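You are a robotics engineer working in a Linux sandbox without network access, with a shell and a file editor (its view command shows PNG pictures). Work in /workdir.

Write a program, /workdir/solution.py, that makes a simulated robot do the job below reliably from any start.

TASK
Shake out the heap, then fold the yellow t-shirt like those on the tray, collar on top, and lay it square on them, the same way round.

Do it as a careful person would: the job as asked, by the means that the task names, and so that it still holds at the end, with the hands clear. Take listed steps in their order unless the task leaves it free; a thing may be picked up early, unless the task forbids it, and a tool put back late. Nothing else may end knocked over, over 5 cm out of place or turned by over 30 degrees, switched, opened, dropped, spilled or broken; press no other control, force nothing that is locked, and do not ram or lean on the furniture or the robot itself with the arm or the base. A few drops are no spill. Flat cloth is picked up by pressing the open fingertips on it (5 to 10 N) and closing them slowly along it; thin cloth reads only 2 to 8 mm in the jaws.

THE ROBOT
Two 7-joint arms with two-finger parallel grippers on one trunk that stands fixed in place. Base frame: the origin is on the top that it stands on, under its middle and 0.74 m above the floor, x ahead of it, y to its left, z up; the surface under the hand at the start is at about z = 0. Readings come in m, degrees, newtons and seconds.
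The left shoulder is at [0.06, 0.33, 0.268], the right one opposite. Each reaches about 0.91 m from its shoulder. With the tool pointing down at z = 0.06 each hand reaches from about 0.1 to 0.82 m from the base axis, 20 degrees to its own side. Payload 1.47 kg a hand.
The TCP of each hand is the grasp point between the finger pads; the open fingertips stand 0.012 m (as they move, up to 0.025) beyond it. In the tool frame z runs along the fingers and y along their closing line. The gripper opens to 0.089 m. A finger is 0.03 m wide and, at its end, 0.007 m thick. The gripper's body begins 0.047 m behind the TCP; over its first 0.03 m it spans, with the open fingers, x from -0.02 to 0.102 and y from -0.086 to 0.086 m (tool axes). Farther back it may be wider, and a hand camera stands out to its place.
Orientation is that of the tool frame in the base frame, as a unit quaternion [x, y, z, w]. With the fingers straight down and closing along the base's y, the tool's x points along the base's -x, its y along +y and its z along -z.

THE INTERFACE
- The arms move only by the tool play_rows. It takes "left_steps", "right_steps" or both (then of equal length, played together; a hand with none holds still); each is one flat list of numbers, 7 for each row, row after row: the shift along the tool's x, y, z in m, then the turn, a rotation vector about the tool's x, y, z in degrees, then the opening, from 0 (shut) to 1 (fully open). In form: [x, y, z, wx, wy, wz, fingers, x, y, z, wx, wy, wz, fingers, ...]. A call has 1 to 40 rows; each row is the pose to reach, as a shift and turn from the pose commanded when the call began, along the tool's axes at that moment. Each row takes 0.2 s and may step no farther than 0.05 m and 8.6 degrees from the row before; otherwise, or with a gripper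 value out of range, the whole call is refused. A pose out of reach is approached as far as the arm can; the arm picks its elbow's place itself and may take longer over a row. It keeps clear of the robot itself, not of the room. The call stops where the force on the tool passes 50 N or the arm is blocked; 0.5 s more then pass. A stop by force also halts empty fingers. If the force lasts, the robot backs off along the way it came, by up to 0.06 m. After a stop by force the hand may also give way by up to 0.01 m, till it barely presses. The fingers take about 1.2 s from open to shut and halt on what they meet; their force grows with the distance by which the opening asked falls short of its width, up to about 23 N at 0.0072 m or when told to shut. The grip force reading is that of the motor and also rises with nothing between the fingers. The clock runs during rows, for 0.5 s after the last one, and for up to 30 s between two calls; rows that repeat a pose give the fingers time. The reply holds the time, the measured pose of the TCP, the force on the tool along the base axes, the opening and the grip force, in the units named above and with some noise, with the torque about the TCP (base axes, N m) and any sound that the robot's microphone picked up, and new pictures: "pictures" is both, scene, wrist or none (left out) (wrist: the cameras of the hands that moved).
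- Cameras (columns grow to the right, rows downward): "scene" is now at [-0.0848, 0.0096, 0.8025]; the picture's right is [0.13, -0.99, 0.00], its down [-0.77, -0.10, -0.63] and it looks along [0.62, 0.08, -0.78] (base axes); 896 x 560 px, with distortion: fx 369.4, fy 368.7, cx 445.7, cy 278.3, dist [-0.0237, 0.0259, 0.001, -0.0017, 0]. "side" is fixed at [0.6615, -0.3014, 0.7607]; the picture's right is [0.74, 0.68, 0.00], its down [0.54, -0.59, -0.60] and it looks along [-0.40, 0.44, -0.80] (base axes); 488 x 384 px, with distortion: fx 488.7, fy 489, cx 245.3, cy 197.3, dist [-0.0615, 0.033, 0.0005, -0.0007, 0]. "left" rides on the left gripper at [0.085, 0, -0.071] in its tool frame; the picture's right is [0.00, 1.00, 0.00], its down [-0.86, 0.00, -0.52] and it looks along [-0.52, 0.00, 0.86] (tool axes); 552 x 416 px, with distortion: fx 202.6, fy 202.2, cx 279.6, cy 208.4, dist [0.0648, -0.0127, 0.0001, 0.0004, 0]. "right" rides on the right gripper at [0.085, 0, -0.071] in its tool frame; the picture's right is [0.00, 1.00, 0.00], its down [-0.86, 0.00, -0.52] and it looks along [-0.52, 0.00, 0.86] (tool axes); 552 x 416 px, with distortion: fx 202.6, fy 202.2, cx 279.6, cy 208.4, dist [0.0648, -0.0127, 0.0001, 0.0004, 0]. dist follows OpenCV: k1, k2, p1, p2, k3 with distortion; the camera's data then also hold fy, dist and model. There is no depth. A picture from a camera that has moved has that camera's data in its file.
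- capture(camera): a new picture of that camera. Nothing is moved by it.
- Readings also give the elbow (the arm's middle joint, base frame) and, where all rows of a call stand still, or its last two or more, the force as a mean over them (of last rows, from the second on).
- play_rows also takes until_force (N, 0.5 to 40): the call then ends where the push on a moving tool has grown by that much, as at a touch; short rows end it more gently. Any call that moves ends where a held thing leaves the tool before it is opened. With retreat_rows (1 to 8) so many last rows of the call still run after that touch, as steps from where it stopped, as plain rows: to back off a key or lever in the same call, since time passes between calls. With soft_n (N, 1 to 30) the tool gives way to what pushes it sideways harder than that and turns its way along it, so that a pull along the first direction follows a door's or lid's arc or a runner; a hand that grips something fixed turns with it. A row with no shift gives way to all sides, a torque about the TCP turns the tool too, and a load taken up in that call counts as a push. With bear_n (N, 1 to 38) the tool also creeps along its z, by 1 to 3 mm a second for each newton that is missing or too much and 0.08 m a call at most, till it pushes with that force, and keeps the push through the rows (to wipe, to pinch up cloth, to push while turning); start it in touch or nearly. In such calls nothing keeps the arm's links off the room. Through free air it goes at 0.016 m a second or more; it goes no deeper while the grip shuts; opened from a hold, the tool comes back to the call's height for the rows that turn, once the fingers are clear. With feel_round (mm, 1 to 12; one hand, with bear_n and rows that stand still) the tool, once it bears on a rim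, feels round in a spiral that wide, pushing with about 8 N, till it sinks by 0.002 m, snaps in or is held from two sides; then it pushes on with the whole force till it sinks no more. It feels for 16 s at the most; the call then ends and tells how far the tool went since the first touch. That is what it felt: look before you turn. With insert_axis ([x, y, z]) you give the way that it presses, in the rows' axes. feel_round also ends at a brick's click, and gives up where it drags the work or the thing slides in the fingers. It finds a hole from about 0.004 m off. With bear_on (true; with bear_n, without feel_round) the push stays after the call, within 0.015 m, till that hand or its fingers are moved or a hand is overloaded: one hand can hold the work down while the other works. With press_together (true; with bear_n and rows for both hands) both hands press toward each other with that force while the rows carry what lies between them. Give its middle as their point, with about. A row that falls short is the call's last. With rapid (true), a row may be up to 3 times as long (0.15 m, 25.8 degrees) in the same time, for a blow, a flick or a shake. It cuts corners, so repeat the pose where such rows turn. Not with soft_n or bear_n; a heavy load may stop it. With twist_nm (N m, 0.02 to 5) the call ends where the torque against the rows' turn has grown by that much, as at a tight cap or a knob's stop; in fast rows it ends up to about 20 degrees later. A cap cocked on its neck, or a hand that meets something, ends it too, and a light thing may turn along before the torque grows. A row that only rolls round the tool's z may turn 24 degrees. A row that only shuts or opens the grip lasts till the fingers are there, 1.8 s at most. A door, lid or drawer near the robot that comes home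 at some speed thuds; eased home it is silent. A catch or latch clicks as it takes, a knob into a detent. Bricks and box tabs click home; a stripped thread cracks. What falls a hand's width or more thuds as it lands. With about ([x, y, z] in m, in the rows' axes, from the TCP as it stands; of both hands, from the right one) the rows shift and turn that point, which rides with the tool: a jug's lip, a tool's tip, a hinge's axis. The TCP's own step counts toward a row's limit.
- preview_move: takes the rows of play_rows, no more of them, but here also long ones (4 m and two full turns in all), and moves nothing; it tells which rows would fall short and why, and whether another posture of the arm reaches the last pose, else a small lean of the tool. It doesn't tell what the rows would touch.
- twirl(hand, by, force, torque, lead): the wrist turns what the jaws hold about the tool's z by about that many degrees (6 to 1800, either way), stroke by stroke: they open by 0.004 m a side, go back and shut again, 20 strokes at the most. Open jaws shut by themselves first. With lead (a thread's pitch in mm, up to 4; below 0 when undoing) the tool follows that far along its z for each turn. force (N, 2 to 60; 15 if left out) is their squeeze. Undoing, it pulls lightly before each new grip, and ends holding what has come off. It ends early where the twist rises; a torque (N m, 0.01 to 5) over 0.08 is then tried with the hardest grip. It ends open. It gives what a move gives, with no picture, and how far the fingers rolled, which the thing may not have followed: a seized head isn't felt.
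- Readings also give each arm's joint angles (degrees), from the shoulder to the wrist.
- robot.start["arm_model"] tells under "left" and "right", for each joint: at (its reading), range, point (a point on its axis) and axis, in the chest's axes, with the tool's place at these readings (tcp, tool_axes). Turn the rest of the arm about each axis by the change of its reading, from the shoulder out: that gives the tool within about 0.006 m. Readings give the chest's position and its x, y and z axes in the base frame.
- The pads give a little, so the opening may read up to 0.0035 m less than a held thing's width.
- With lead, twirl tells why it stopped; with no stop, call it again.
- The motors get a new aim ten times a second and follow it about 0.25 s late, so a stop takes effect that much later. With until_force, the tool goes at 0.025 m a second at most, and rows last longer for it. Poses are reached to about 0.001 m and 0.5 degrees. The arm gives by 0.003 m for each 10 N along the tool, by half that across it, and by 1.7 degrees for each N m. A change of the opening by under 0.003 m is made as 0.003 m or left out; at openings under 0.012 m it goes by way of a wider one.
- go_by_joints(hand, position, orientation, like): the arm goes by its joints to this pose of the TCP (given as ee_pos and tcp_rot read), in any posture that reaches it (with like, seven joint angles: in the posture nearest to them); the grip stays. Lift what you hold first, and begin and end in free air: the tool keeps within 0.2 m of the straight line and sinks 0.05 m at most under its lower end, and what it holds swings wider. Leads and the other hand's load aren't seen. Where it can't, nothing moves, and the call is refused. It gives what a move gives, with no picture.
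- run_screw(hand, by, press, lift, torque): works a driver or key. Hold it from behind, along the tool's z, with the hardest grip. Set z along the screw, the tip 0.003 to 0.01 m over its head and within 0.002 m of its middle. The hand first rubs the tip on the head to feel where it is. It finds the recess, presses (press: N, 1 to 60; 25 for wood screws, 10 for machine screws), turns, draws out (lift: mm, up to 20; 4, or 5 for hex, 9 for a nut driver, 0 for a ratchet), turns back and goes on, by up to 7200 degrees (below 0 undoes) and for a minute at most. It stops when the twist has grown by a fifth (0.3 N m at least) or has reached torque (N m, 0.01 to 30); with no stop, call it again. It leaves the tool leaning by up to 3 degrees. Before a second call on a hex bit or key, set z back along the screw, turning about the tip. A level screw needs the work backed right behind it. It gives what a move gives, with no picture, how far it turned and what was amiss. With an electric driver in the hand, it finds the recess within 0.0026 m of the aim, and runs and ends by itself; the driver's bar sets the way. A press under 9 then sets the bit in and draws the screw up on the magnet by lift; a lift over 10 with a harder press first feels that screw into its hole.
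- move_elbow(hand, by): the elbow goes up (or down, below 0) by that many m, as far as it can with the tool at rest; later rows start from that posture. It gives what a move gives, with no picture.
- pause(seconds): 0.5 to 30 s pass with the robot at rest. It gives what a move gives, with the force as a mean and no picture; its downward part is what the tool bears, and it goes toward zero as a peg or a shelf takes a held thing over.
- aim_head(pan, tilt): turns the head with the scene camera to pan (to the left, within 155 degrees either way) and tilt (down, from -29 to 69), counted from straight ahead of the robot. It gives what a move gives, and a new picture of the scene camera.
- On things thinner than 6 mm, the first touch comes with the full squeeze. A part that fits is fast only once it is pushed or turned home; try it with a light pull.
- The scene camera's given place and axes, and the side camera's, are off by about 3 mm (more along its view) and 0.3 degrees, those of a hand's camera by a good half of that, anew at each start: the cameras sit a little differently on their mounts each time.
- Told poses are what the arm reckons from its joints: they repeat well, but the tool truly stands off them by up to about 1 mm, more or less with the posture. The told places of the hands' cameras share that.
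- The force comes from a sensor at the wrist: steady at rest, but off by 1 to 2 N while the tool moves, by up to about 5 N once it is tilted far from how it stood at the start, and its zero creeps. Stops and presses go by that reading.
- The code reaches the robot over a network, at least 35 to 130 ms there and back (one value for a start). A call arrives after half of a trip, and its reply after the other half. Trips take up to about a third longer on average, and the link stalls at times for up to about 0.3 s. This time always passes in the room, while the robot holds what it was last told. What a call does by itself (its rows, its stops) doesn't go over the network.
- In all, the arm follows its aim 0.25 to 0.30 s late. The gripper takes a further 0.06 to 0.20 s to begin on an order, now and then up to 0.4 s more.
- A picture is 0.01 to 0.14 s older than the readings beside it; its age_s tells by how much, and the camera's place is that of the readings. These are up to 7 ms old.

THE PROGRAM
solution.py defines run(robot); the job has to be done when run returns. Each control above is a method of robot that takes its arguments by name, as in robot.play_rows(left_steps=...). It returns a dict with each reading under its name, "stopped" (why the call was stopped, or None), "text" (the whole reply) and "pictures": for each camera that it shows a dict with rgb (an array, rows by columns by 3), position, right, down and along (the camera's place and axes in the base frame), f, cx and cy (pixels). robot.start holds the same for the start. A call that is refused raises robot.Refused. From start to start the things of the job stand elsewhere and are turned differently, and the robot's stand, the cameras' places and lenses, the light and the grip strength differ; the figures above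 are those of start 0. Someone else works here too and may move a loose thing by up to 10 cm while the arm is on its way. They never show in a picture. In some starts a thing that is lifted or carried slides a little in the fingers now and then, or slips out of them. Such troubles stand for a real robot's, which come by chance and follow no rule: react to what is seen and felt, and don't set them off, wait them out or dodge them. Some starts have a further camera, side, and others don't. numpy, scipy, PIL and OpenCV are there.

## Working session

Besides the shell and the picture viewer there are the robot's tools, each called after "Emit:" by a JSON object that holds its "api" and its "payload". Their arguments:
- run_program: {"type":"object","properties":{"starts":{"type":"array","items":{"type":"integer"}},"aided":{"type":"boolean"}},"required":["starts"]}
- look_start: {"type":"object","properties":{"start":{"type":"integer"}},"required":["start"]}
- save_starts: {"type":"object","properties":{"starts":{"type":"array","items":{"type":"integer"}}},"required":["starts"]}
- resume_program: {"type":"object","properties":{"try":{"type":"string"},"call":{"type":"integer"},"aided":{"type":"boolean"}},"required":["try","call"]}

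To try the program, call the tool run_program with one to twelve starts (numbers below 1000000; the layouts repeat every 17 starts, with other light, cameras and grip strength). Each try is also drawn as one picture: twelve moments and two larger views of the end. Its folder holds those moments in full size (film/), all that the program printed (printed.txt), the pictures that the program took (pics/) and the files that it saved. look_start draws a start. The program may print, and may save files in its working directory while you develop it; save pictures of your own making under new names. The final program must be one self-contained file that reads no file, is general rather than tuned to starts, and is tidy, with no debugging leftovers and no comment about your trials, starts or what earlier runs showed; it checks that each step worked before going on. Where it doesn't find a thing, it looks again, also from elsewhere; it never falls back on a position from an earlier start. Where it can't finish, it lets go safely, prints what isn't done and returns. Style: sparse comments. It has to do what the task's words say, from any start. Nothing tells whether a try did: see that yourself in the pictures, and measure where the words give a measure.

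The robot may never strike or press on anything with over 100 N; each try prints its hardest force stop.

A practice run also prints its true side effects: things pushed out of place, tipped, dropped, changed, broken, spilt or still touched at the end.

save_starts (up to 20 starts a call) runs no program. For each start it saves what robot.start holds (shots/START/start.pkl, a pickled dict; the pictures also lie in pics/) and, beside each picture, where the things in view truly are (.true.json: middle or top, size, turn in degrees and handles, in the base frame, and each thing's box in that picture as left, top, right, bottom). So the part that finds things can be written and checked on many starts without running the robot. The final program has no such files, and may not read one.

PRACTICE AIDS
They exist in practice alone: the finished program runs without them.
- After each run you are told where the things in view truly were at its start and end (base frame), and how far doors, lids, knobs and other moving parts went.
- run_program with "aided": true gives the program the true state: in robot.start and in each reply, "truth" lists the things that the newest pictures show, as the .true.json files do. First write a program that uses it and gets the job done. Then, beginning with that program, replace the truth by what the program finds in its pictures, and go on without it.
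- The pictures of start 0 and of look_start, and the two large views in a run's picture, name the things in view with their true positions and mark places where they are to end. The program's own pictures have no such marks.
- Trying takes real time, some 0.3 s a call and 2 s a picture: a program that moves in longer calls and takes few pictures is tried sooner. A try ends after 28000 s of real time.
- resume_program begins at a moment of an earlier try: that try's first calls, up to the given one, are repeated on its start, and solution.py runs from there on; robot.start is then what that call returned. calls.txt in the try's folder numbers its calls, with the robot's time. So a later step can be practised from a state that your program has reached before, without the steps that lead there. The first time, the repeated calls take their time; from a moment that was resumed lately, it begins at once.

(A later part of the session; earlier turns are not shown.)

View /workdir/pics/t.png

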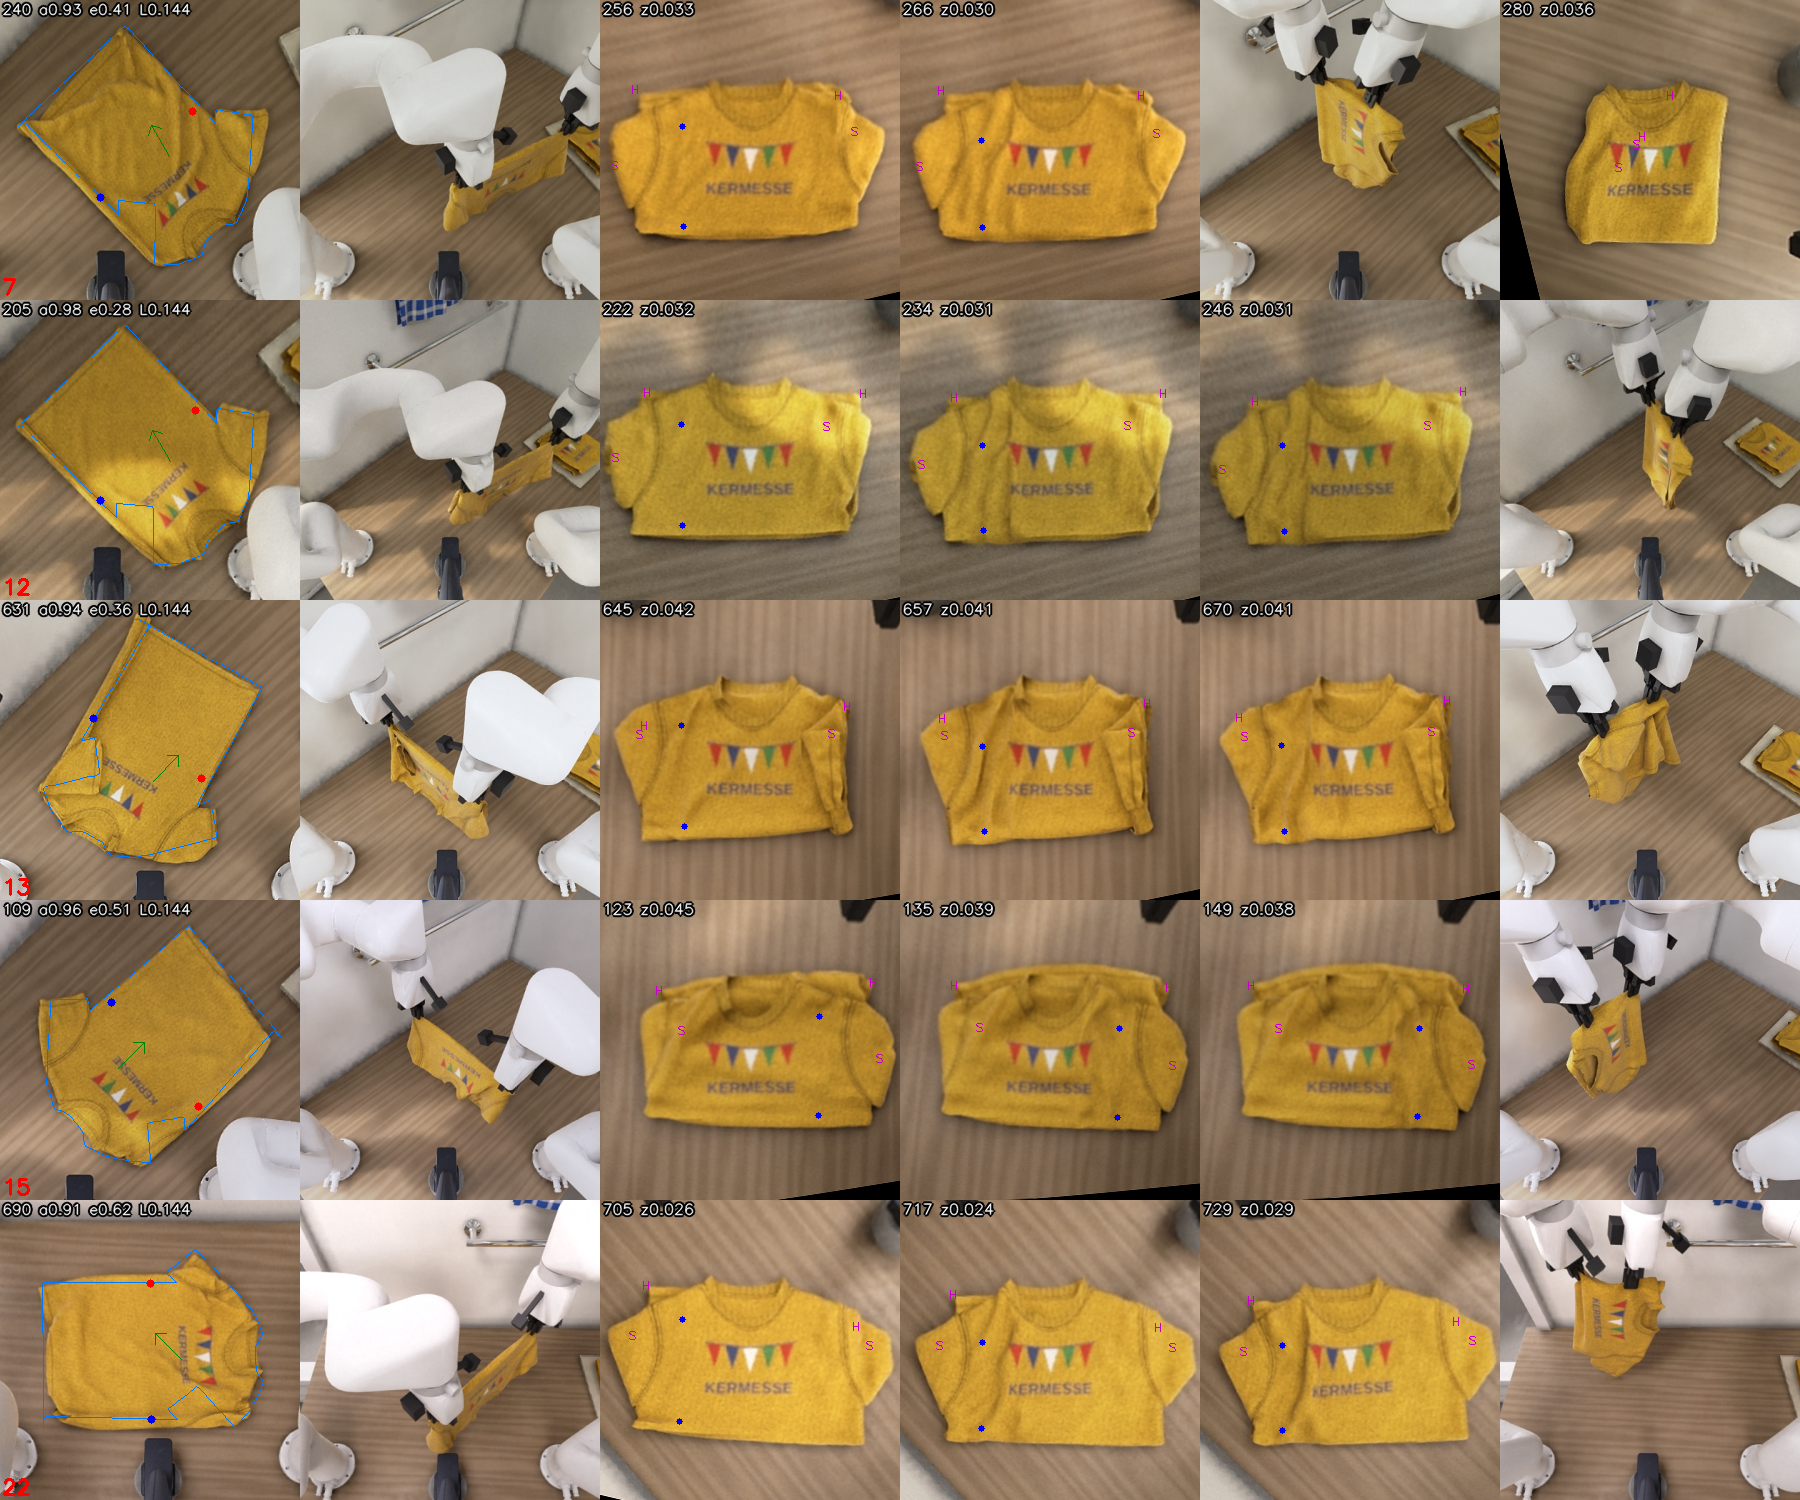

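```bash
cd /workdir && for s in 7 15 14; do echo "== $s"; d=runs/026_start$s; awk '/^stacked/{n=NR} {l[NR]=$0} END{for(i=n;i<=NR;i++) print l[i]}' $d/log.txt | cut -c1-210 | head -70; done; cat big.py
```

```text
== 7
stacked reach [0.013, 0.004] along 0.004 across -0.007 turn 3.725 flags 1.0533283
haul right 1 [0.43, -0.335, 300.664] [0.479, -0.545, 26.96] 1.037
  travel 0.1
    r 919.2 [0.506, -0.461, 0.109] [-149, -9, 16] F [-0.6, -0.5, -0.4] w 0.0220 [-23, 17, 1, 110, 12, 68, 121] 
  picture right [('yellow', [[0.453, -0.382, 0.051], [0.474, -0.428, 0.051], [0.493, -0.373, 0.055], [0.437, -0.329, 0.05]], [0.493, -0.439, 0.049], 0.3, 0.091, [0.429, -0.33, 0.063], None), ('folded', None, No
rim [0.424, -0.341, 300.414] [0.002, -0.008] [0.6930000185966492, -0.006000000052154064, 0.12300000339746475, 0.5429999828338623]
    r 920.8 [0.506, -0.462, 0.006] [-149, -9, 16] F [-0.1, -1.1, 0.7] w 0.0220 [-24, 28, 3, 114, 12, 54, 120] 
    r 922.2 [0.505, -0.463, 0.007] [-149, -9, 15] F [-0.9, -2.1, 2.2] w 0.0049 [-24, 27, 3, 114, 12, 54, 120] 
    r 926.4 [0.616, -0.476, 0.013] [-63, -16, -8] F [-0.3, -1.3, 1.5] w 0.0000 [-18, 46, 11, 82, -20, 68, 63] stopped in row 16 (right hand): the held thing left the tool; the commanded pose is now th
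    r 927.8 [0.616, -0.476, 0.013] [-63, -16, -8] F [-0.1, -0.7, -0.6] w 0.0220 [-18, 46, 11, 82, -20, 68, 63] 
    r 929.0 [0.616, -0.476, 0.122] [-63, -15, -8] F [-0.4, -0.9, -0.2] w 0.0220 [-17, 38, 11, 77, -17, 81, 60] 
  picture right [('yellow', [[0.517, -0.496, 0.051], [0.569, -0.493, 0.051], [0.525, -0.455, 0.055], [0.462, -0.491, 0.05]], [0.586, -0.48, 0.048], 0.3, 0.091, [0.46, -0.498, 0.063], None), ('folded', None, Non
rim [0.469, -0.507, 368.873] [-0.0, 0.013] [0.984000027179718, 0.013000000268220901, 0.03700000047683716, 0.48500001430511475]
haul right -1 [0.469, -0.507, 368.873] [0.479, -0.545, 26.96] 0.221
  travel 0.5
    r 932.6 [0.323, -0.529, 0.111] [-81, 18, 3] F [-0.4, -0.4, 0.0] w 0.0220 [-36, -28, -9, 164, 18, 34, 22] 
  picture right [('yellow', [[0.517, -0.496, 0.051], [0.569, -0.493, 0.051], [0.525, -0.455, 0.055], [0.462, -0.491, 0.05]], [0.586, -0.48, 0.048], 0.3, 0.091, [0.46, -0.498, 0.063], None), ('folded', None, Non
rim [0.468, -0.507, 368.623] [-0.001, -0.0] [0.03400000184774399, 0.7139999866485596, -0.027000000700354576, 0.9589999914169312]
    r 934.1 [0.324, -0.53, 0.008] [-81, 18, 3] F [0.9, -1.2, -0.1] w 0.0220 [-14, -3, -22, 163, 58, 14, -12] 
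    r 935.5 [0.324, -0.53, 0.008] [-81, 18, 3] F [-1.2, 1.4, 5.7] w 0.0049 [-15, -3, -22, 163, 57, 14, -11] 
    r 937.7 [0.347, -0.61, 0.008] [-64, 16, 8] F [-0.9, 4.5, 6.6] w 0.0049 [-22, 11, -28, 144, 48, 31, -28] 
    r 939.3 [0.347, -0.61, 0.008] [-64, 16, 8] F [-0.4, -0.3, -0.1] w 0.0220 [-22, 11, -28, 144, 48, 31, -27] 
    r 941.1 [0.347, -0.611, 0.116] [-63, 16, 8] F [-0.1, -0.3, -0.4] w 0.0220 [-22, -9, -31, 143, 19, 43, -3] 
  picture right [('yellow', [[0.448, -0.509, 0.051], [0.49, -0.541, 0.051], [0.449, -0.524, 0.052], [0.415, -0.531, 0.052]], [0.498, -0.534, 0.055], 0.24, 0.128, [0.399, -0.574, 0.063], None), ('folded', None, 
rim [0.479, -0.545, 385.16] [0.0, 0.0] [0.21799999475479126, 0.16300000250339508, 0.024000000208616257, 0.6769999861717224]
  travel 0.2
    r 944.6 [0.479, -0.545, 0.329] [-60, 0, 0] F [-0.4, -0.6, -0.2] w 0.0887 [-15, -1, -12, 98, 0, 83, 33] 
  picture right [('yellow', [[0.448, -0.509, 0.051], [0.49, -0.541, 0.051], [0.449, -0.524, 0.052], [0.415, -0.531, 0.051]], [0.497, -0.534, 0.055], 0.27, 0.09, [0.395, -0.576, 0.055], None), ('folded', None, N
tray [0.416, -0.577, 26.394] [-0.0020000000949949026, -0.01600000075995922, 0.054999999701976776, 0.6980000138282776] bunting [0.408, -0.582, 30.844] [1.0740000009536743, 1.1330000162124634, 1.1510000228881836,
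  travel 0.1
    r 947.2 [0.446, -0.563, 0.391] [-40, 0, -12] F [-0.2, -0.7, -0.2] w 0.0887 [-14, -9, -10, 98, -13, 86, 17] 
  picture right [('yellow', [[0.448, -0.509, 0.051], [0.49, -0.541, 0.051], [0.449, -0.524, 0.052], [0.415, -0.531, 0.051]], [0.497, -0.534, 0.055], 0.27, 0.09, [0.395, -0.576, 0.055], None), ('folded', None, N
tray [0.438, -0.566, 26.333] [-0.03400000184774399, -0.04899999871850014, 0.1379999965429306, 0.593999981880188] bunting [0.411, -0.584, 29.983] [1.1059999465942383, 1.1360000371932983, 1.152999997138977, 1.118
  travel 0.2
    r 949.9 [0.485, -0.515, 0.39] [-40, 0, -12] F [0.0, -0.4, -0.1] w 0.0887 [-10, -5, -6, 94, -12, 88, 24] 
  picture right [('yellow', [[0.448, -0.509, 0.051], [0.49, -0.541, 0.051], [0.449, -0.524, 0.052], [0.415, -0.531, 0.051]], [0.497, -0.534, 0.055], 0.27, 0.09, [0.395, -0.576, 0.055], None), ('folded', None, N
tray [0.439, -0.565, 26.55] [-0.023000000044703484, -0.023000000044703484, 0.1720000058412552, 0.36500000953674316] bunting [0.408, -0.588, 31.0] [1.1089999675750732, 1.1410000324249268, 1.152999997138977, 1.12
NOT DONE the tray is no longer seen
    l 951.5 [0.252, 0.241, 0.28] [-25, 0, 0] F [0.2, -0.1, 0.5] w 0.0536 [38, -55, -8, 146, -6, 89, 8] 
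    r 951.5 [0.485, -0.515, 0.39] [-40, 0, -12] F [-0.2, -0.5, 0.1] w 0.0528 [-10, -5, -6, 94, -12, 88, 24] 
  travel 0.1
    r 954.7 [0.266, -0.367, 0.279] [-10, 0, 0] F [-0.3, -0.5, 0.0] w 0.0528 [-4, -56, -3, 146, -3, 89, 4] 
  picture scene [('yellow', [[0.448, -0.509, 0.051], [0.49, -0.541, 0.051], [0.449, -0.524, 0.052], [0.415, -0.531, 0.051]], [0.497, -0.534, 0.055], 0.27, 0.09, [0.395, -0.576, 0.055], None), ('folded', None, N
== 15
stacked reach [-0.002, 0.005] along -0.003 across 0.013 turn -0.086 flags 1.0498115
haul right -1 [0.453, -0.227, 119.048] [0.411, -0.465, 67.697] 0.009
  travel 0.4
    r 498.6 [0.526, -0.355, 0.11] [29, -9, 16] F [-0.1, -0.4, 0.2] w 0.0218 [-3, 15, -8, 114, 18, 64, -49] 
  picture right [('yellow', [[0.392, -0.165, 0.051], [0.448, -0.207, 0.064], [0.448, -0.238, 0.056], [0.431, -0.223, 0.051]], [0.402, -0.162, 0.061], 0.26, 0.1, [0.458, -0.242, 0.066], None), ('folded', None, N
rim [0.454, -0.227, 119.298] [-0.0, -0.001] [-0.02800000086426735, 0.7620000243186951, -0.004000000189989805, 0.8859999775886536]
    r 500.4 [0.525, -0.356, 0.006] [29, -9, 16] F [-0.5, -1.4, 0.2] w 0.0218 [-4, 26, -6, 117, 22, 51, -54] 
    r 501.9 [0.526, -0.358, 0.007] [29, -9, 15] F [1.5, -2.5, 1.8] w 0.0048 [-4, 26, -6, 117, 22, 51, -54] 
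    r 505.8 [0.357, -0.597, 0.008] [-21, 7, 17] F [3.6, 4.0, 6.2] w 0.0048 [-26, 16, -23, 134, 33, 45, -54] 
    r 507.5 [0.357, -0.597, 0.007] [-21, 7, 17] F [0.2, -0.7, 0.0] w 0.0218 [-26, 16, -24, 134, 33, 45, -54] 
    r 508.8 [0.355, -0.6, 0.115] [-22, 7, 17] F [0.5, -0.6, 0.5] w 0.0218 [-24, 1, -27, 131, 19, 58, -40] 
  picture right [('yellow', [[0.315, -0.415, 0.034], [0.383, -0.501, 0.056], [0.391, -0.507, 0.057], [0.361, -0.465, 0.054]], [0.354, -0.487, 0.063], 0.23, 0.104, [0.359, -0.547, 0.053], None), ('folded', None,
rim [0.414, -0.452, 68.997] [0.014, 0.002] [0.07999999821186066, 0.22300000488758087, -0.007000000216066837, 0.9610000252723694]
  travel 0.2
    r 512.2 [0.411, -0.466, 0.33] [-20, 0, 0] F [0.0, -0.3, 0.0] w 0.0888 [-15, -20, -5, 116, -2, 84, 0] 
  picture right [('yellow', [[0.315, -0.415, 0.034], [0.383, -0.501, 0.056], [0.391, -0.507, 0.057], [0.361, -0.465, 0.054]], [0.354, -0.487, 0.063], 0.23, 0.104, [0.359, -0.547, 0.053], None), ('folded', None,
tray [0.411, -0.456, 69.067] [0.8420000076293945, -0.014999999664723873, 0.19300000369548798, 0.9649999737739563] bunting [0.406, -0.451, 71.667] [1.128000020980835, 1.121999979019165, 1.1540000438690186, 1.074
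pile [-0.018, 0.003, 2.629]
  travel 0.0
    r 514.5 [0.266, -0.366, 0.28] [-10, 0, 0] F [0.0, -0.3, 0.0] w 0.0888 [-10, -55, 0, 146, 0, 89, 0] 
  picture scene [('yellow', [[0.315, -0.415, 0.034], [0.383, -0.501, 0.056], [0.391, -0.507, 0.057], [0.361, -0.465, 0.054]], [0.354, -0.487, 0.063], 0.23, 0.104, [0.359, -0.547, 0.053], None), ('folded', None,
== 14
stacked reach [0.004, 0.005] along 0.003 across 0.012 turn -2.242 flags 1.0892979
haul right 1 [0.512, -0.235, 318.7] [0.436, -0.534, 60.916] 0.779
  travel 0.2
    r 536.7 [0.624, -0.333, 0.109] [-131, -13, 12] F [0.3, 0.4, -0.7] w 0.0216 [1, 36, -9, 81, 16, 79, 120] 
  picture right [('yellow', [[0.582, -0.309, 0.051], [0.544, -0.316, 0.051], [0.535, -0.221, 0.068], [0.522, -0.238, 0.05]], [0.611, -0.308, 0.055], 0.28, 0.091, [0.51, -0.228, 0.063], None), ('folded', None, N
rim [0.513, -0.242, 319.2] [0.005, -0.004] [0.7739999890327454, 0.004999999888241291, 0.08799999952316284, 0.7020000219345093]
    r 538.3 [0.623, -0.333, 0.007] [-131, -13, 12] F [0.5, 1.1, -0.8] w 0.0216 [1, 44, -8, 85, 18, 67, 117] 
    r 539.8 [0.624, -0.334, 0.007] [-131, -13, 12] F [1.9, -1.4, 0.3] w 0.0047 [1, 44, -8, 85, 18, 66, 117] 
    r 542.8 [0.633, -0.318, 0.013] [-79, -17, -3] F [0.2, 0.3, 0.5] w 0.0000 [5, 49, -4, 75, 0, 73, 81] stopped in row 11 (right hand): the held thing left the tool; the commanded pose is now th
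short right [0.125, 0.087, 0.006, -770.156, -8.58, 12.3] t: 542.8
left_ee_pos: [0.2431, 0.2257, 0.3034]
left_tcp_rot: [0.966, -0.259, -0.001, 0.001]
left_force: [0.1, 0.3, -0.5]
left_ft_torque: [-0.06, 0.02, 0.0]
left_gripper_width: 0.031
left_gripper_force: 0.1
left_joint angles: [37.7, -55.0, -4.9, 145.9, -3.9, 89.1, 4.9]
left_elbow: [-0.103, 0.4619, 0.479]
right_ee_pos: [0.6405, -0.3165, 0.0354]
right_tcp_rot: [0.761, -0.63, -0.097, 0.119]
right_force: [0.2, 0.3, 0.5]
right_ft_torque: [-0.14, 0.09, 0.06]
right_gripper_width: 0.0
right_gripper_force: 20.9
right_joint angles: [4.7, 48.8, -3.5, 75.4, -0.2, 73.3, 81.3]
right_elbow: [0.314, -0.3122, 0
    r 544.0 [0.633, -0.318, 0.013] [-79, -17, -3] F [-0.1, 1.1, 1.4] w 0.0220 [5, 49, -4, 75, 0, 73, 81] 
    r 545.3 [0.632, -0.318, 0.122] [-79, -17, -4] F [0.2, 1.0, -1.3] w 0.0220 [5, 42, -4, 69, 0, 86, 81] 
  picture right [('yellow', [[0.584, -0.32, 0.051], [0.555, -0.345, 0.051], [0.498, -0.269, 0.068], [0.496, -0.29, 0.05]], [0.608, -0.303, 0.055], 0.29, 0.091, [0.481, -0.288, 0.063], None), ('folded', None, No
rim [0.488, -0.334, 372.344] [0.006, 0.012] [0.027000000700354576, -0.006000000052154064, 0.12800000607967377, 0.09000000357627869]
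  travel 0.2
    r 547.9 [0.484, -0.347, 0.27] [-80, 0, 0] F [-0.1, 0.0, -1.0] w 0.0889 [4, -11, -6, 117, -1, 73, 79] 
  picture right [('yellow', [[0.584, -0.32, 0.051], [0.555, -0.345, 0.051], [0.498, -0.269, 0.068], [0.496, -0.29, 0.05]], [0.608, -0.303, 0.055], 0.29, 0.091, [0.481, -0.288, 0.063], None), ('folded', None, No
tray [0.492, -0.299, 349.933] [0.859000027179718, 0.06499999761581421, 0.0020000000949949026, 0.9340000152587891] bunting [0.506, -0.275, 348.333] [0.9539999961853027, 1.1349999904632568, 1.1519999504089355, 0.
pile [-0.003, 0.009, 0.43]
haul right 1 [0.492, -0.299, 349.933] [0.436, -0.534, 60.916] 0.537
  travel 0.2
    r 551.8 [0.639, -0.326, 0.11] [-100, -18, 3] F [0.3, 0.7, -0.4] w 0.0220 [2, 44, -4, 68, 5, 86, 97] 
  picture right [('yellow', [[0.584, -0.32, 0.051], [0.555, -0.345, 0.051], [0.498, -0.269, 0.068], [0.496, -0.29, 0.05]], [0.608, -0.303, 0.055], 0.29, 0.091, [0.481, -0.288, 0.063], None), ('folded', None, No
rim [0.492, -0.3, 351.233] [-0.0, -0.001] [0.9679999947547913, 0.07400000095367432, 0.05000000074505806, 0.8849999904632568]
    r 553.4 [0.637, -0.325, 0.006] [-100, -18, 3] F [0.4, 1.0, -0.4] w 0.0220 [2, 51, -4, 73, 6, 74, 96] 
    r 554.9 [0.635, -0.324, 0.007] [-100, -18, 3] F [-3.2, 1.6, 2.9] w 0.0047 [2, 50, -4, 73, 6, 74, 96] 
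    r 558.2 [0.556, -0.335, 0.012] [-41, -11, -13] F [-0.2, 0.1, 0.7] w 0.0000 [5, 30, 0, 108, -15, 55, 55] stopped in row 13 (right hand): the held thing left the tool; the commanded pose is now th
short right [0.048, 0.07, 0.006, -731.417, -2.452, 2.323] t: 558.2
left_ee_pos: [0.2431, 0.2255, 0.3034]
left_tcp_rot: [0.966, -0.26, -0.001, 0.001]
left_force: [0.1, 0.3, -0.4]
left_ft_torque: [-0.05, 0.02, 0.0]
left_gripper_width: 0.031
left_gripper_force: 0.1
left_joint angles: [37.7, -55.0, -4.9, 145.9, -3.8, 89.1, 4.9]
left_elbow: [-0.103, 0.4619, 0.479]
right_ee_pos: [0.561, -0.3298, 0.0351]
right_tcp_rot: [0.927, -0.342, -0.051, 0.143]
right_force: [-0.2, 0.1, 0.7]
right_ft_torque: [-0.17, 0.07, 0.02]
right_gripper_width: 0.0
right_gripper_force: 20.9
right_joint angles: [5.0, 30.3, -0.3, 108.2, -14.9, 54.8, 55.3]
right_elbow: [0.252, -0.3131,
    r 559.7 [0.558, -0.335, 0.013] [-40, -11, -13] F [-0.3, 0.7, 1.2] w 0.0223 [5, 30, 0, 108, -15, 55, 55] 
    r 561.0 [0.557, -0.334, 0.122] [-40, -11, -13] F [0.0, 0.5, -1.2] w 0.0220 [5, 20, 0, 104, -13, 69, 52] 
  picture right [('yellow', [[0.524, -0.362, 0.051], [0.521, -0.4, 0.051], [0.426, -0.386, 0.068], [0.44, -0.403, 0.051]], [0.529, -0.333, 0.055], 0.28, 0.091, [0.427, -0.412, 0.062], None), ('folded', None, No
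rim [0.463, -0.444, 411.96] [0.005, -0.003] [0.16899999976158142, 0.032999999821186066, 0.11500000208616257, 0.05000000074505806]
  travel 0.2
    r 563.5 [0.457, -0.445, 0.27] [-40, 0, 0] F [0.1, 0.4, -1.1] w 0.0889 [-7, -13, -8, 120, -2, 73, 25] 
  picture right [('yellow', [[0.524, -0.362, 0.051], [0.521, -0.4, 0.051], [0.426, -0.386, 0.068], [0.44, -0.403, 0.051]], [0.529, -0.333, 0.055], 0.28, 0.091, [0.427, -0.412, 0.062], None), ('folded', None, No
tray [0.445, -0.412, 34.255] [0.8059999942779541, 0.04500000178813934, 0.0020000000949949026, 0.9570000171661377] bunting [0.439, -0.385, 31.655] [0.9419999718666077, 1.1330000162124634, 1.1519999504089355, 1.0
pile [-0.003, 0.008, -0.056]
haul right -1 [0.445, -0.412, 34.255] [0.436, -0.534, 60.916] 0.029
"""big.py RUN start:call[+] ... : large tiles of looks; with + also the hanging picture that follows"""
import sys,cv2,numpy as np,re,os
from view import events,tile
T=[]; S=int(os.environ.get('S',450))
for a in sys.argv[2:]:
    n,call=a.rstrip('+').split(':'); ev=events(f'runs/{sys.argv[1]}_start{n}'); k=[i for i,e in enumerate(ev) if e['n']==call][0]
    o=tile(ev[k],S,0.33)
    try:
        y=[t for t in eval(ev[k]['l'][0].split(' ',4)[4]) if t[0]=='yellow'][0]; c=eval(re.search(r'\[.*?\]',[l for l in ev[k]['l'] if l.startswith('cloth')][-1]).group()); res=0.66/S
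        for p,t in zip(y[1]+[y[2]],'HHSSN'): cv2.putText(o,t,(int((c[1]+0.33-p[1])/res)-5,int((c[0]+0.33-p[0])/res)+5),0,0.5,(200,0,200),2)
    except Exception as e: pass
    T.append(o)
    if a.endswith('+'): T.append(cv2.resize(cv2.imread(ev[k+2]['f'])[:560,168:728],(S,S),interpolation=cv2.INTER_AREA))
C=min(len(T),1800//S); T+=[T[0]*0]*(-len(T)%C); cv2.imwrite('pics/t.png',np.vstack([np.hstack(T[i:i+C]) for i in range(0,len(T),C)]))
```

```bash
cd /workdir && for s in 22 13; do echo "== $s"; d=runs/026_start$s; grep -n -E "^(step|setback|oblong|stacked|haul|NOT|waist|short)" $d/log.txt | cut -c1-170 | awk '{ if ($0 ~ /:step/) {printf "%s ", $2} else print }' | tail -60; done; cat summ.py | head -30
```

```text
== 22
heap tip ends side 131:waist [[0.155, 0.16, 0.16], [0.166, 0.169, 0.171]] print [-0.009, 0.002] -2.889
waist 164:oblong [0.334, -0.031, 132.724] size 0.239 0.385 bulge 0.046 off 0.025 skew 1.61
181:setback the fingers caught too little cloth
194:oblong [0.328, -0.038, 132.255] size 0.24 0.382 bulge 0.05 off 0.019 skew 0.58
210:setback the fingers caught too little cloth
223:oblong [0.325, -0.042, 132.108] size 0.241 0.378 bulge 0.05 off 0.015 skew 0.829
256:oblong [0.277, 0.136, 147.444] size 0.243 0.19 bulge 0.016 off 0.019 skew 3.786
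257:haul right 1 [0.106, -0.609, 336.579] [0.353, -0.226, -105.25] 0.809
275:oblong [0.277, 0.135, 147.326] size 0.243 0.19 bulge 0.017 off 0.019 skew 3.625
286:short right [0.061, -0.057, 0.09, -12.123, 11.07, -7.906] t: 405.5
303:setback the right hand did not get where it should
312:haul right -1 [0.364, -0.23, 254.769] [0.361, -0.631, -90.25] 0.068
tip 342:setback the fingers caught too little cloth
tip tip ends side side 498:waist [[0.165, 0.166, 0.17], [0.148, 0.149, 0.148]] print [-0.01, -0.004] 0.521
waist 529:oblong [0.329, 0.007, 226.227] size 0.239 0.364 bulge 0.036 off -0.025 skew -3.163
546:setback the fingers caught too little cloth
559:oblong [0.326, 0.015, 226.565] size 0.24 0.354 bulge 0.034 off -0.021 skew -2.189
576:setback the fingers caught too little cloth
589:oblong [0.324, 0.019, 226.465] size 0.239 0.349 bulge 0.033 off -0.018 skew -2.612
608:setback the cloth is not in the fingers
heap tip ends ends side side 808:waist [[0.17, 0.172, 0.171], [0.131, 0.131, 0.134]] print [-0.004, 0.0] 2.229
waist 839:setback the folded shirt does not show its print
tip tip ends side 964:waist [[0.178, 0.175, 0.172], [0.177, 0.175, 0.175]] print [-0.009, 0.002] -1.146
waist 998:oblong [0.309, 0.004, 150.116] size 0.241 0.403 bulge 0.023 off -0.0 skew 0.262
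1013:setback the fingers caught too little cloth
1025:oblong [0.303, -0.005, 148.961] size 0.245 0.386 bulge 0.026 off -0.007 skew 2.29
1041:setback the fingers caught too little cloth
1054:oblong [0.302, -0.011, 149.318] size 0.242 0.385 bulge 0.028 off -0.01 skew 2.457
1086:oblong [0.29, 0.13, 158.524] size 0.234 0.2 bulge 0.026 off 0.027 skew 0.085
1087:haul right -1 [0.362, -0.623, 269.5] [0.329, -0.201, -105.25] 0.016
1107:oblong [0.296, 0.125, 158.16] size 0.234 0.199 bulge 0.025 off 0.029 skew 0.392
1108:setback the shirt is not folded to the size of the others
1116:haul right -1 [0.333, -0.199, 254.75] [0.321, -0.631, -90.25] 0.073
tip tip tip ends ends side side 1335:waist [[0.155, 0.155, 0.157], [0.185, 0.185, 0.185]] print [-0.016, 0.005] -3.397
waist 1366:oblong [0.326, 0.011, 227.217] size 0.242 0.401 bulge 0.027 off -0.001 skew -3.822
1381:setback the fingers caught too little cloth
1393:oblong [0.334, 0.002, 226.074] size 0.244 0.39 bulge 0.033 off -0.007 skew -2.048
1408:setback the fingers caught too little cloth
1420:oblong [0.341, -0.0, 223.794] size 0.243 0.382 bulge 0.028 off -0.013 skew 0.716
1452:oblong [0.351, 0.085, 241.615] size 0.238 0.208 bulge 0.033 off 0.001 skew -2.339
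1453:setback the shirt is not folded to the size of the others
1459:NOT DONE the shirt is not folded neatly on the pile
1462:NOT DONE the tray could not be slid to its place
== 13
heap tip ends side side 161:waist [[0.149, 0.149, 0.148], [0.164, 0.167, 0.167]] print [-0.006, 0.003] -0.022
waist 191:oblong [0.344, -0.061, 134.029] size 0.24 0.329 bulge 0.019 off 0.016 skew 1.924
207:setback the fingers caught too little cloth
219:oblong [0.341, -0.069, 132.276] size 0.242 0.326 bulge 0.025 off 0.012 skew 1.909
236:setback the fingers caught too little cloth
248:oblong [0.339, -0.073, 131.794] size 0.243 0.329 bulge 0.028 off 0.01 skew 2.856
267:setback the cloth is not in the fingers
heap tip ends ends side side 456:waist [[0.176, 0.176, 0.177], [0.159, 0.158, 0.156]] print [-0.025, 0.01] -0.36
waist 488:oblong [0.375, -0.116, 210.923] size 0.254 0.398 bulge 0.037 off -0.018 skew -1.983
503:setback the fingers caught too little cloth
515:oblong [0.382, -0.124, 207.884] size 0.261 0.384 bulge 0.033 off -0.025 skew -0.326
546:oblong [0.311, -0.007, 246.864] size 0.268 0.205 bulge 0.026 off 0.034 skew 25.844
547:setback the shirt is not folded to the size of the others
tip 569:setback the fingers caught too little cloth
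tip tip ends side 684:waist [[0.171, 0.169, 0.168], [0.143, 0.141, 0.138]] print [-0.01, -0.002] -2.487
waist 715:setback the folded shirt does not show its print
tip ends 758:setback the cloth is not in the fingers
tip ends 808:setback the fingers caught too little cloth
ends ends tip ends ends tip ends side 1053:waist [[0.159, 0.159, 0.159], [0.157, 0.17, 0.17]] print [-0.001, 0.006] 0.295
waist 1085:oblong [0.425, -0.094, 50.014] size 0.242 0.34 bulge 0.015 off 0.006 skew -0.829
1117:setback the folded shirt does not show its print
tip tip ends 1186:setback the fingers caught too little cloth
ends side 1260:waist [[0.146, 0.146, 0.145], [0.168, 0.167, 0.167]] print [-0.013, 0.004] 2.935
waist 1290:oblong [0.345, -0.057, 135.726] size 0.239 0.342 bulge 0.02 off 0.022 skew 3.434
1306:setback the fingers caught too little cloth
1317:oblong [0.34, -0.065, 134.433] size 0.245 0.332 bulge 0.018 off 0.015 skew 3.577
1333:setback the fingers caught too little cloth
1345:oblong [0.337, -0.07, 134.671] size 0.244 0.33 bulge 0.022 off 0.012 skew 4.164
1383:oblong [0.296, 0.049, 126.091] size 0.318 0.179 bulge 0.089 off 0.016 skew -19.547
1384:setback the shirt is not folded to the size of the others
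1390:NOT DONE the shirt is not folded neatly on the pile
import sys,re,glob
for d in sorted(glob.glob(f'runs/{sys.argv[1]}_start*'),key=lambda d:int(d.split('start')[1])):
    n=int(d.split('start')[1])
    if sys.argv[2:] and str(n) not in sys.argv[2:]: continue
    out=[]
    for l in open(d+'/log.txt'):
        l=l.strip()
        if l.startswith('step'): out.append(l[5:])
        elif l.startswith(('setback','NOT')): out.append('<'+l[8:60]+'>')
        elif l.startswith('oblong'): m=re.match(r'oblong .* size (\S+) (\S+) bulge (\S+) off (\S+) skew (\S+)',l); out.append('[%s x %s b%s o%s s%.0f]'%(*m.groups()[:4],float(m.group(5))))
        elif l.startswith('haul'): out.append('haul')
        elif l.startswith('stacked'): out.append('\n      '+l+'\n     ')
        elif l.startswith('carry') and l.split('travel ')[1].startswith('0.0'): out.append('ASIDE')
        elif l.startswith('short'): out.append('SHORT')
        elif l.startswith('travel') and float(l.split()[1])>=200: out.append('BADTRAVEL')
        elif 'stopped' in l and 'as much as' not in l: out.append('STOP:'+l.split('stopped')[1][:45])
    print(n,f'({n%17})',' '.join(out))
```

```bash
cd /workdir && sed -n 1455,1470p runs/026_start22/log.txt | cut -c1-200; sed -n 1116,1135p runs/026_start22/log.txt | cut -c1-160; sed -n 825,840p runs/026_start22/log.txt | cut -c1-260; sed -n 700,716p runs/026_start13/log.txt | cut -c1-260;  sed -n 1100,1118p runs/026_start13/log.txt | cut -c1-200; cat view.py | head -60
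```

```text
    r 2021.2 [0.266, -0.367, 0.281] [-10, 0, 0] F [0.2, 0.5, 0.0] w 0.0531 [-9, -55, 0, 146, 0, 90, 0] 
  travel 0.1
    l 2024.2 [0.267, 0.367, 0.28] [10, 0, 0] F [1.1, 0.5, 0.1] w 0.0527 [28, -61, -21, 145, -18, 94, 26] 
    l 2025.8 [0.267, 0.367, 0.28] [10, 0, 0] F [0.7, 0.7, 0.4] w 0.0527 [-10, -55, 0, 146, 0, 89, 0] 
NOT DONE the shirt is not folded neatly on the pile
    l 2026.6 [0.267, 0.367, 0.28] [10, 0, 0] F [0.5, 0.7, 0.5] w 0.0527 [-10, -55, 0, 146, 0, 89, 0] 
    r 2026.6 [0.266, -0.367, 0.281] [-10, 0, 0] F [0.1, 0.7, 0.1] w 0.0531 [-9, -55, 0, 146, 0, 90, 0] 
NOT DONE the tray could not be slid to its place
    l 2028.1 [0.267, 0.367, 0.28] [10, 0, 0] F [0.7, 0.6, 0.4] w 0.0527 [-10, -55, 0, 146, 0, 89, 0] 
    r 2028.1 [0.266, -0.367, 0.281] [-10, 0, 0] F [0.1, 0.6, 0.0] w 0.0531 [-9, -55, 0, 146, 0, 90, 0] 
  picture scene [('yellow', [[0.4, -0.051, 0.003], [0.354, 0.049, 0.002], [0.348, 0.095, 0.001], [0.358, 0.086, 0.01]], [0.312, -0.019, 0.002], 0.27, 0.066, [0.357, 0.1, 0.016], None), ('folded', None
haul right -1 [0.333, -0.199, 254.75] [0.321, -0.631, -90.25] 0.073
  travel 0.2
    r 1528.8 [0.372, -0.056, 0.11] [-15, -5, -17] F [0.3, 0.4, 0.5] w 0.0221 [13, 12, 34, 120, -16, 68, 71] 
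    r 1530.3 [0.371, -0.056, 0.11] [-15, -5, -17] F [0.9, 0.7, 0.5] w 0.0221 [44, 10, 2, 120, -9, 66, 66] 
  picture right [('yellow', [[0.178, 0.071, 0.002], [0.211, 0.112, 0.002], [0.292, 0.144, 0.004], [0.289, 0.109, 0.019]], [0.193, 0.174, 0.002], 0.26, 0.044, [0
rim [0.333, -0.199, 255.0] [-0.0, 0.0] [0.0860000029206276, 0.777999997138977, 0.9850000143051147, 0.04699999839067459]
    r 1531.8 [0.372, -0.057, 0.007] [-15, -5, -17] F [0.1, 0.8, 1.0] w 0.0221 [44, 21, 1, 124, -12, 51, 70] 
    r 1533.3 [0.372, -0.06, 0.008] [-15, -5, -18] F [-2.2, -4.5, 6.2] w 0.0048 [44, 21, 1, 124, -12, 52, 69] 
    r 1538.7 [0.325, -0.476, 0.008] [0, 0, -17] F [2.3, 10.6, 12.9] w 0.0048 [5, -8, -31, 165, -57, 23, 26] 
    r 1540.3 [0.325, -0.476, 0.008] [0, 0, -17] F [0.6, 0.4, 0.4] w 0.0221 [5, -8, -31, 165, -56, 23, 26] 
    r 1541.5 [0.323, -0.481, 0.113] [0, 0, -18] F [0.9, 0.6, 0.5] w 0.0221 [6, -34, -26, 162, -42, 51, 12] 
  picture right [('yellow', [[0.178, 0.071, 0.002], [0.211, 0.112, 0.002], [0.292, 0.144, 0.004], [0.289, 0.109, 0.019]], [0.193, 0.174, 0.002], 0.26, 0.044, [0
rim [0.325, -0.621, 270.0] [-0.01, 0.004] [0.12800000607967377, 0.6809999942779541, 0.968999981880188, 0.07199999690055847]
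  travel 0.3
    r 1544.1 [0.267, -0.366, 0.28] [-10, 0, 0] F [0.0, 0.5, -0.4] w 0.0221 [11, -56, -12, 145, -10, 91, 14] 
    r 1545.3 [0.267, -0.366, 0.28] [-10, 0, 0] F [-0.2, 0.4, 0.0] w 0.0221 [-9, -54, 0, 146, 0, 89, 0] 
  picture scene [('yellow', [[0.178, 0.071, 0.002], [0.211, 0.112, 0.002], [0.292, 0.144, 0.004], [0.289, 0.109, 0.019]], [0.193, 0.174, 0.002], 0.26, 0.044, [0
cloth [0.299, 0.125] area 0.288 bunting [0.298, 0.166, 163.174] [1.0959999561309814, 1.093999981880188, 1.1399999856948853, 1.065999984741211, 0.001000000047497
fit None None length 0.32199574
step tip
  picture scene [('yellow', [[0.25, -0.087, 0.059], [0.125, 0.051, 0.05], [0.099, 0.055, 0.124], [0.206, -0.135, 0.191]], [0.231, -0.117, 0.057], 0.13, 0.289, [0.214, -0.084, 0.171], None)]
    l 1128.9 [0.302, 0.18, 0.016] [-45, -8, -9] F [0.1, 1.1, -0.1] w 0.0023 [73, -13, -52, 163, 2, 30, -25] 
    r 1128.9 [0.496, -0.015, 0.018] [135, 12, 0] F [-0.6, 0.3, 0.4] w 0.0032 [31, 24, 6, 122, -22, 26, -79] 
    l 1130.3 [0.302, 0.18, 0.016] [-45, -8, -9] F [0.6, 1.3, -0.1] w 0.0315 [73, -13, -52, 163, 2, 30, -25] 
    r 1130.3 [0.496, -0.014, 0.017] [135, 12, 0] F [0.6, 0.7, 0.0] w 0.0313 [32, 24, 6, 122, -22, 26, -79] 
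    l 1131.5 [0.301, 0.18, 0.086] [-45, -8, -9] F [0.2, 1.0, 0.0] w 0.0315 [63, -29, -42, 160, -10, 47, -12] 
    r 1131.5 [0.496, -0.015, 0.086] [135, 23, -7] F [0.9, 0.6, -1.0] w 0.0313 [43, 15, -1, 124, -38, 34, -63] 
  travel 0.1
    l 1135.0 [0.267, 0.366, 0.282] [10, 0, 0] F [0.3, 0.9, 0.7] w 0.0315 [28, -61, -21, 144, -18, 94, 26] 
    l 1136.6 [0.267, 0.366, 0.282] [10, 0, 0] F [0.3, 0.8, 0.3] w 0.0315 [-9, -55, 0, 146, 0, 89, 1] 
  travel 0.9
    r 1141.6 [0.323, 0.008, 0.39] [40, 0, 12] F [-0.1, 0.9, -1.1] w 0.0888 [46, -16, 1, 106, 9, 81, 6] 
  picture right [('yellow', [[0.276, -0.054, 0.002], [0.127, 0.051, 0.008], [0.175, 0.129, 0.004], [0.346, -0.003, 0.014]], [0.267, -0.09, 0.021], 0.42, 0.035, [0.324, 0.016, 0.01], None)]
cloth [0.308, 0.028] area 0.454 bunting [0.32, -0.009, 220.161] [0.2930000126361847, 1.1130000352859497, 1.152999997138977, 1.1160000562667847, 1.0920000076293945]
setback the folded shirt does not show its print
    l 1143.1 [0.267, 0.366, 0.282] [10, 0, 0] F [0.4, 0.9, 0.4] w 0.0536 [-9, -55, 0, 146, 0, 89, 1] 
    r 893.9 [0.364, -0.251, 0.277] [45, 0, 12] F [0.6, 1.0, -0.2] w 0.0040 [20, -35, -12, 137, 5, 76, -36] 
  picture scene [('yellow', [[0.482, -0.073, 0.056], [0.349, -0.227, 0.062], [0.324, -0.252, 0.104], [0.533, -0.101, 0.155]], [0.494, -0.129, 0.057], 0.12, 0.29, [0.466, -0.145, 0.173], None), ('folded', None, None, None, None, [0.385, -0.527, 0.039], -43.0), 
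    l 898.0 [0.393, 0.133, 0.017] [-135, 0, 0] F [0.1, -0.5, 0.9] w 0.0044 [16, 6, 14, 146, -3, 28, -102] 
    r 898.0 [0.192, -0.069, 0.016] [46, 0, 0] F [-0.4, 0.0, 0.2] w 0.0040 [36, -11, 30, 165, 13, 25, 8] 
    l 899.2 [0.393, 0.133, 0.017] [-135, 0, 0] F [-0.1, -0.1, 0.6] w 0.0316 [16, 6, 14, 146, -3, 28, -102] 
    r 899.2 [0.192, -0.069, 0.016] [45, 0, 0] F [-0.6, 0.2, 0.3] w 0.0312 [36, -11, 30, 165, 13, 25, 8] 
    l 900.4 [0.392, 0.132, 0.086] [-135, 0, 0] F [-0.1, -0.3, 0.3] w 0.0316 [16, -5, 15, 144, 2, 41, -105] 
    r 900.4 [0.192, -0.071, 0.086] [45, 0, 0] F [-0.7, 0.1, 0.1] w 0.0312 [39, -27, 26, 162, 16, 44, 5] 
  travel 0.0
    r 903.8 [0.266, -0.366, 0.28] [-10, 0, 0] F [-0.6, 0.4, 0.1] w 0.0312 [3, -56, -8, 146, -6, 90, 9] 
  travel 0.1
    l 908.2 [0.405, 0.003, 0.33] [-40, 0, -12] F [0.3, -0.2, 0.1] w 0.0888 [12, -9, 24, 107, 14, 74, -6] 
    l 909.5 [0.405, 0.003, 0.33] [-40, 0, -12] F [0.3, 0.0, 0.1] w 0.0888 [34, -8, 4, 107, 10, 73, -4] 
  picture left [('yellow', [[0.477, -0.058, 0.001], [0.323, -0.207, 0.002], [0.249, -0.177, 0.001], [0.431, -0.001, 0.024]], [0.465, -0.099, 0.007], 0.44, 0.034, [0.358, -0.037, 0.009], None), ('folded', None, None, None, None, [0.385, -0.527, 0.039], -43.0), 
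cloth [0.351, -0.05] area 0.484 bunting [0.38, -0.039, 326.311] [0.2840000092983246, 1.1200000047683716, 1.1540000438690186, 1.121000051498413, 1.1449999809265137]
setback the folded shirt does not show its print
    l 911.0 [0.405, 0.003, 0.33] [-40, 0, -12] F [0.3, -0.2, 0.0] w 0.0528 [34, -8, 4, 107, 10, 73, -4] 
    r 1418.3 [0.272, -0.037, 0.388] [45, 0, 0] F [-0.3, 3.0, 0.3] w 0.0040 [37, -21, 13, 107, 5, 93, 4] stopped in row 1 (right hand): the force on the tool changed by as much as was asked; the 
    l 1419.1 [0.31, 0.113, 0.386] [75, 6, -10] F [0.2, -0.1, 0.1] w 0.0048 [34, -36, 3, 122, 6, 83, 111] 
    r 1419.1 [0.273, -0.032, 0.388] [45, 0, 0] F [-1.1, 0.7, 0.4] w 0.0040 [37, -20, 13, 106, 5, 93, 5] 
  picture scene [('yellow', [[0.301, 0.174, 0.345], [0.301, 0.157, 0.121], [0.331, -0.014, 0.05], [0.288, 0.104, 0.354]], [0.34, 0.144, 0.271], 0.12, 0.401, [0.297, 0.045, 0.271], None)]
    l 1424.5 [0.256, 0.128, 0.017] [75, 0, 0] F [0.0, -0.7, 1.8] w 0.0044 [32, -12, 16, 167, 8, 25, 115] 
    r 1424.5 [0.219, -0.018, 0.015] [45, -8, 8] F [-0.1, 1.3, 1.2] w 0.0040 [44, 0, 16, 155, 28, 25, -11] 
    l 1425.8 [0.257, 0.129, 0.015] [75, 0, 0] F [0.0, 0.4, 0.7] w 0.0304 [32, -12, 16, 167, 8, 25, 115] 
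    r 1425.8 [0.219, -0.018, 0.015] [45, -8, 8] F [-0.7, 0.2, 1.0] w 0.0308 [44, 0, 16, 155, 28, 25, -11] 
    l 1426.8 [0.258, 0.128, 0.085] [76, 0, 0] F [-0.2, 0.4, 0.6] w 0.0304 [35, -27, 12, 163, 8, 44, 115] 
    r 1426.8 [0.221, -0.017, 0.085] [45, -9, 8] F [-0.5, 0.3, 0.9] w 0.0308 [42, -13, 15, 153, 24, 40, -6] 
  travel 0.8
    r 1430.6 [0.267, -0.366, 0.28] [-10, 0, 0] F [-1.0, 0.5, 0.7] w 0.0308 [6, -56, -10, 146, -8, 90, 11] 
    r 1431.7 [0.268, -0.366, 0.28] [-10, 0, 0] F [-1.1, 0.4, 0.6] w 0.0308 [-10, -54, 0, 146, 0, 89, 0] 
  travel 0.0
    l 1435.9 [0.328, 0.05, 0.391] [-20, 0, 0] F [-0.1, 0.1, 0.3] w 0.0888 [50, -15, -4, 102, -1, 93, 27] 
  picture left [('yellow', [[0.28, 0.182, 0.002], [0.359, 0.16, 0.002], [0.332, -0.012, 0.001], [0.237, 0.12, 0.011]], [0.379, 0.147, 0.016], 0.29, 0.065, [0.314, 0.049, 0.016], None), ('folded', None
cloth [0.313, 0.06] area 0.307 bunting [0.329, 0.055, 66.375] [0.27000001072883606, 0.33899998664855957, 1.1460000276565552, 0.9079999923706055, 1.0809999704360962]
setback the folded shirt does not show its print
    l 1437.5 [0.328, 0.05, 0.391] [-20, 0, 0] F [-0.3, 0.0, 0.4] w 0.0528 [50, -15, -4, 102, -1, 93, 27] 
"""view.py RUN starts... : one row per start of the looks, with the grips"""
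import sys,glob,re,ast,cv2,numpy as np,os
from geo import *
from prog import folded,along_outline,SHIRT
def events(d):
    pics=sorted(f for f in glob.glob(d+'/pics/*.png') if not os.path.basename(f).startswith('000'))
    calls=[l for l in open(d+'/calls.txt') if 'capture' in l or 'aim_head' in l]
    calls=calls[len(calls)-len(pics):]
    num={f:l.split()[0] for f,l in zip(pics,calls)}
    pics=[f for f,l in zip(pics,calls) if 'capture' in l]
    ev=[];k=0
    for l in open(d+'/log.txt'):
        if l.startswith('  picture'):
            if k<len(pics): ev.append({'f':pics[k],'l':[l],'n':num[pics[k]]})
            k+=1
        elif ev: ev[-1]['l'].append(l)
    return ev
def tile(e,S=300,half=0.36):
    L=e['l']; g=lambda k:[l for l in L if l.startswith(k)]
    c=ast.literal_eval(re.search(r'\[.*?\]',g('cloth')[-1]).group()); res=2*half/S
    o=ortho(loadpic(e['f']),c[0]-half,c[0]+half,c[1]-half,c[1]+half,res,0.005)[:S,:S,::-1].copy()
    px=lambda p:np.c_[(c[1]+half-np.atleast_2d(p)[:,1])/res,(c[0]+half-np.atleast_2d(p)[:,0])/res].round().astype(np.int32)
    t='a'+g('cloth')[-1].split('area ')[1][:4]
    for l in g('fit'):
        m=re.match(r'fit (\[.*?\]) ([\d.]+)',l)
        if m:
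            t+=' e'+m.group(2)[:4]
            if float(m.group(2))<1: cv2.polylines(o,[px(folded(along_outline(SHIRT,200),np.array(eval(m.group(1)))))],1,(255,120,0),1)
    for l in g('carry')[:1]:
        m=re.match(r'carry (\(.*?\)) from (\[\[.*?\]\]) to (\[.*?\]) travel (\S+)',l); p=np.array(eval(m.group(2))); pl=eval(m.group(3)); t+=' L'+m.group(4)[1:]
        for h,q in zip(eval(m.group(1)),p): cv2.circle(o,px(q)[0],4,(255,0,0) if h=='left' else (0,0,255),-1)
        a=np.array(pl[:2]); cv2.arrowedLine(o,px(a-0.08*np.array([np.cos(np.radians(pl[2])),np.sin(np.radians(pl[2]))]))[0],px(a)[0],(0,130,0),1,tipLength=0.3)
    cv2.putText(o,e['n']+' '+t,(2,14),0,0.48,(0,0,0),3,cv2.LINE_AA); cv2.putText(o,e['n']+' '+t,(2,14),0,0.48,(255,255,255),1,cv2.LINE_AA)
    return o
if __name__=='__main__':
    rows=[]; N=int(os.environ.get('N',9)); A=int(os.environ.get('A',0)); S=min(300,1800//N)
    for n in sys.argv[2:]:
        ev=events(f'runs/{sys.argv[1]}_start{n}'); T=[]
        for i,e in enumerate(ev):
            if any(l.startswith('cloth') for l in e['l']):
                o=tile(e,S); rest=[l for x in ev[i:] for l in x['l']]; nxt=[j for j,l in enumerate(rest) if l.startswith('cloth')]+[len(rest)]*2
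                sb=[l for l in rest[:nxt[1]] if l.startswith('setback')]
                cv2.putText(o,str(n)+' '+(sb[0][8:45].strip() if sb else ''),(2,S-5),0,0.42,(0,0,255),1,cv2.LINE_AA); T.append(o)
        T=T[A:] if A>=0 else T[-N:]
        while T:
            r=T[:N]; T=T[N:] if os.environ.get('W') else []
            rows.append(np.hstack(r+[np.zeros((S,S,3),np.uint8)]*(N-len(r))))
    cv2.imwrite('pics/t.png',np.vstack(rows))
```

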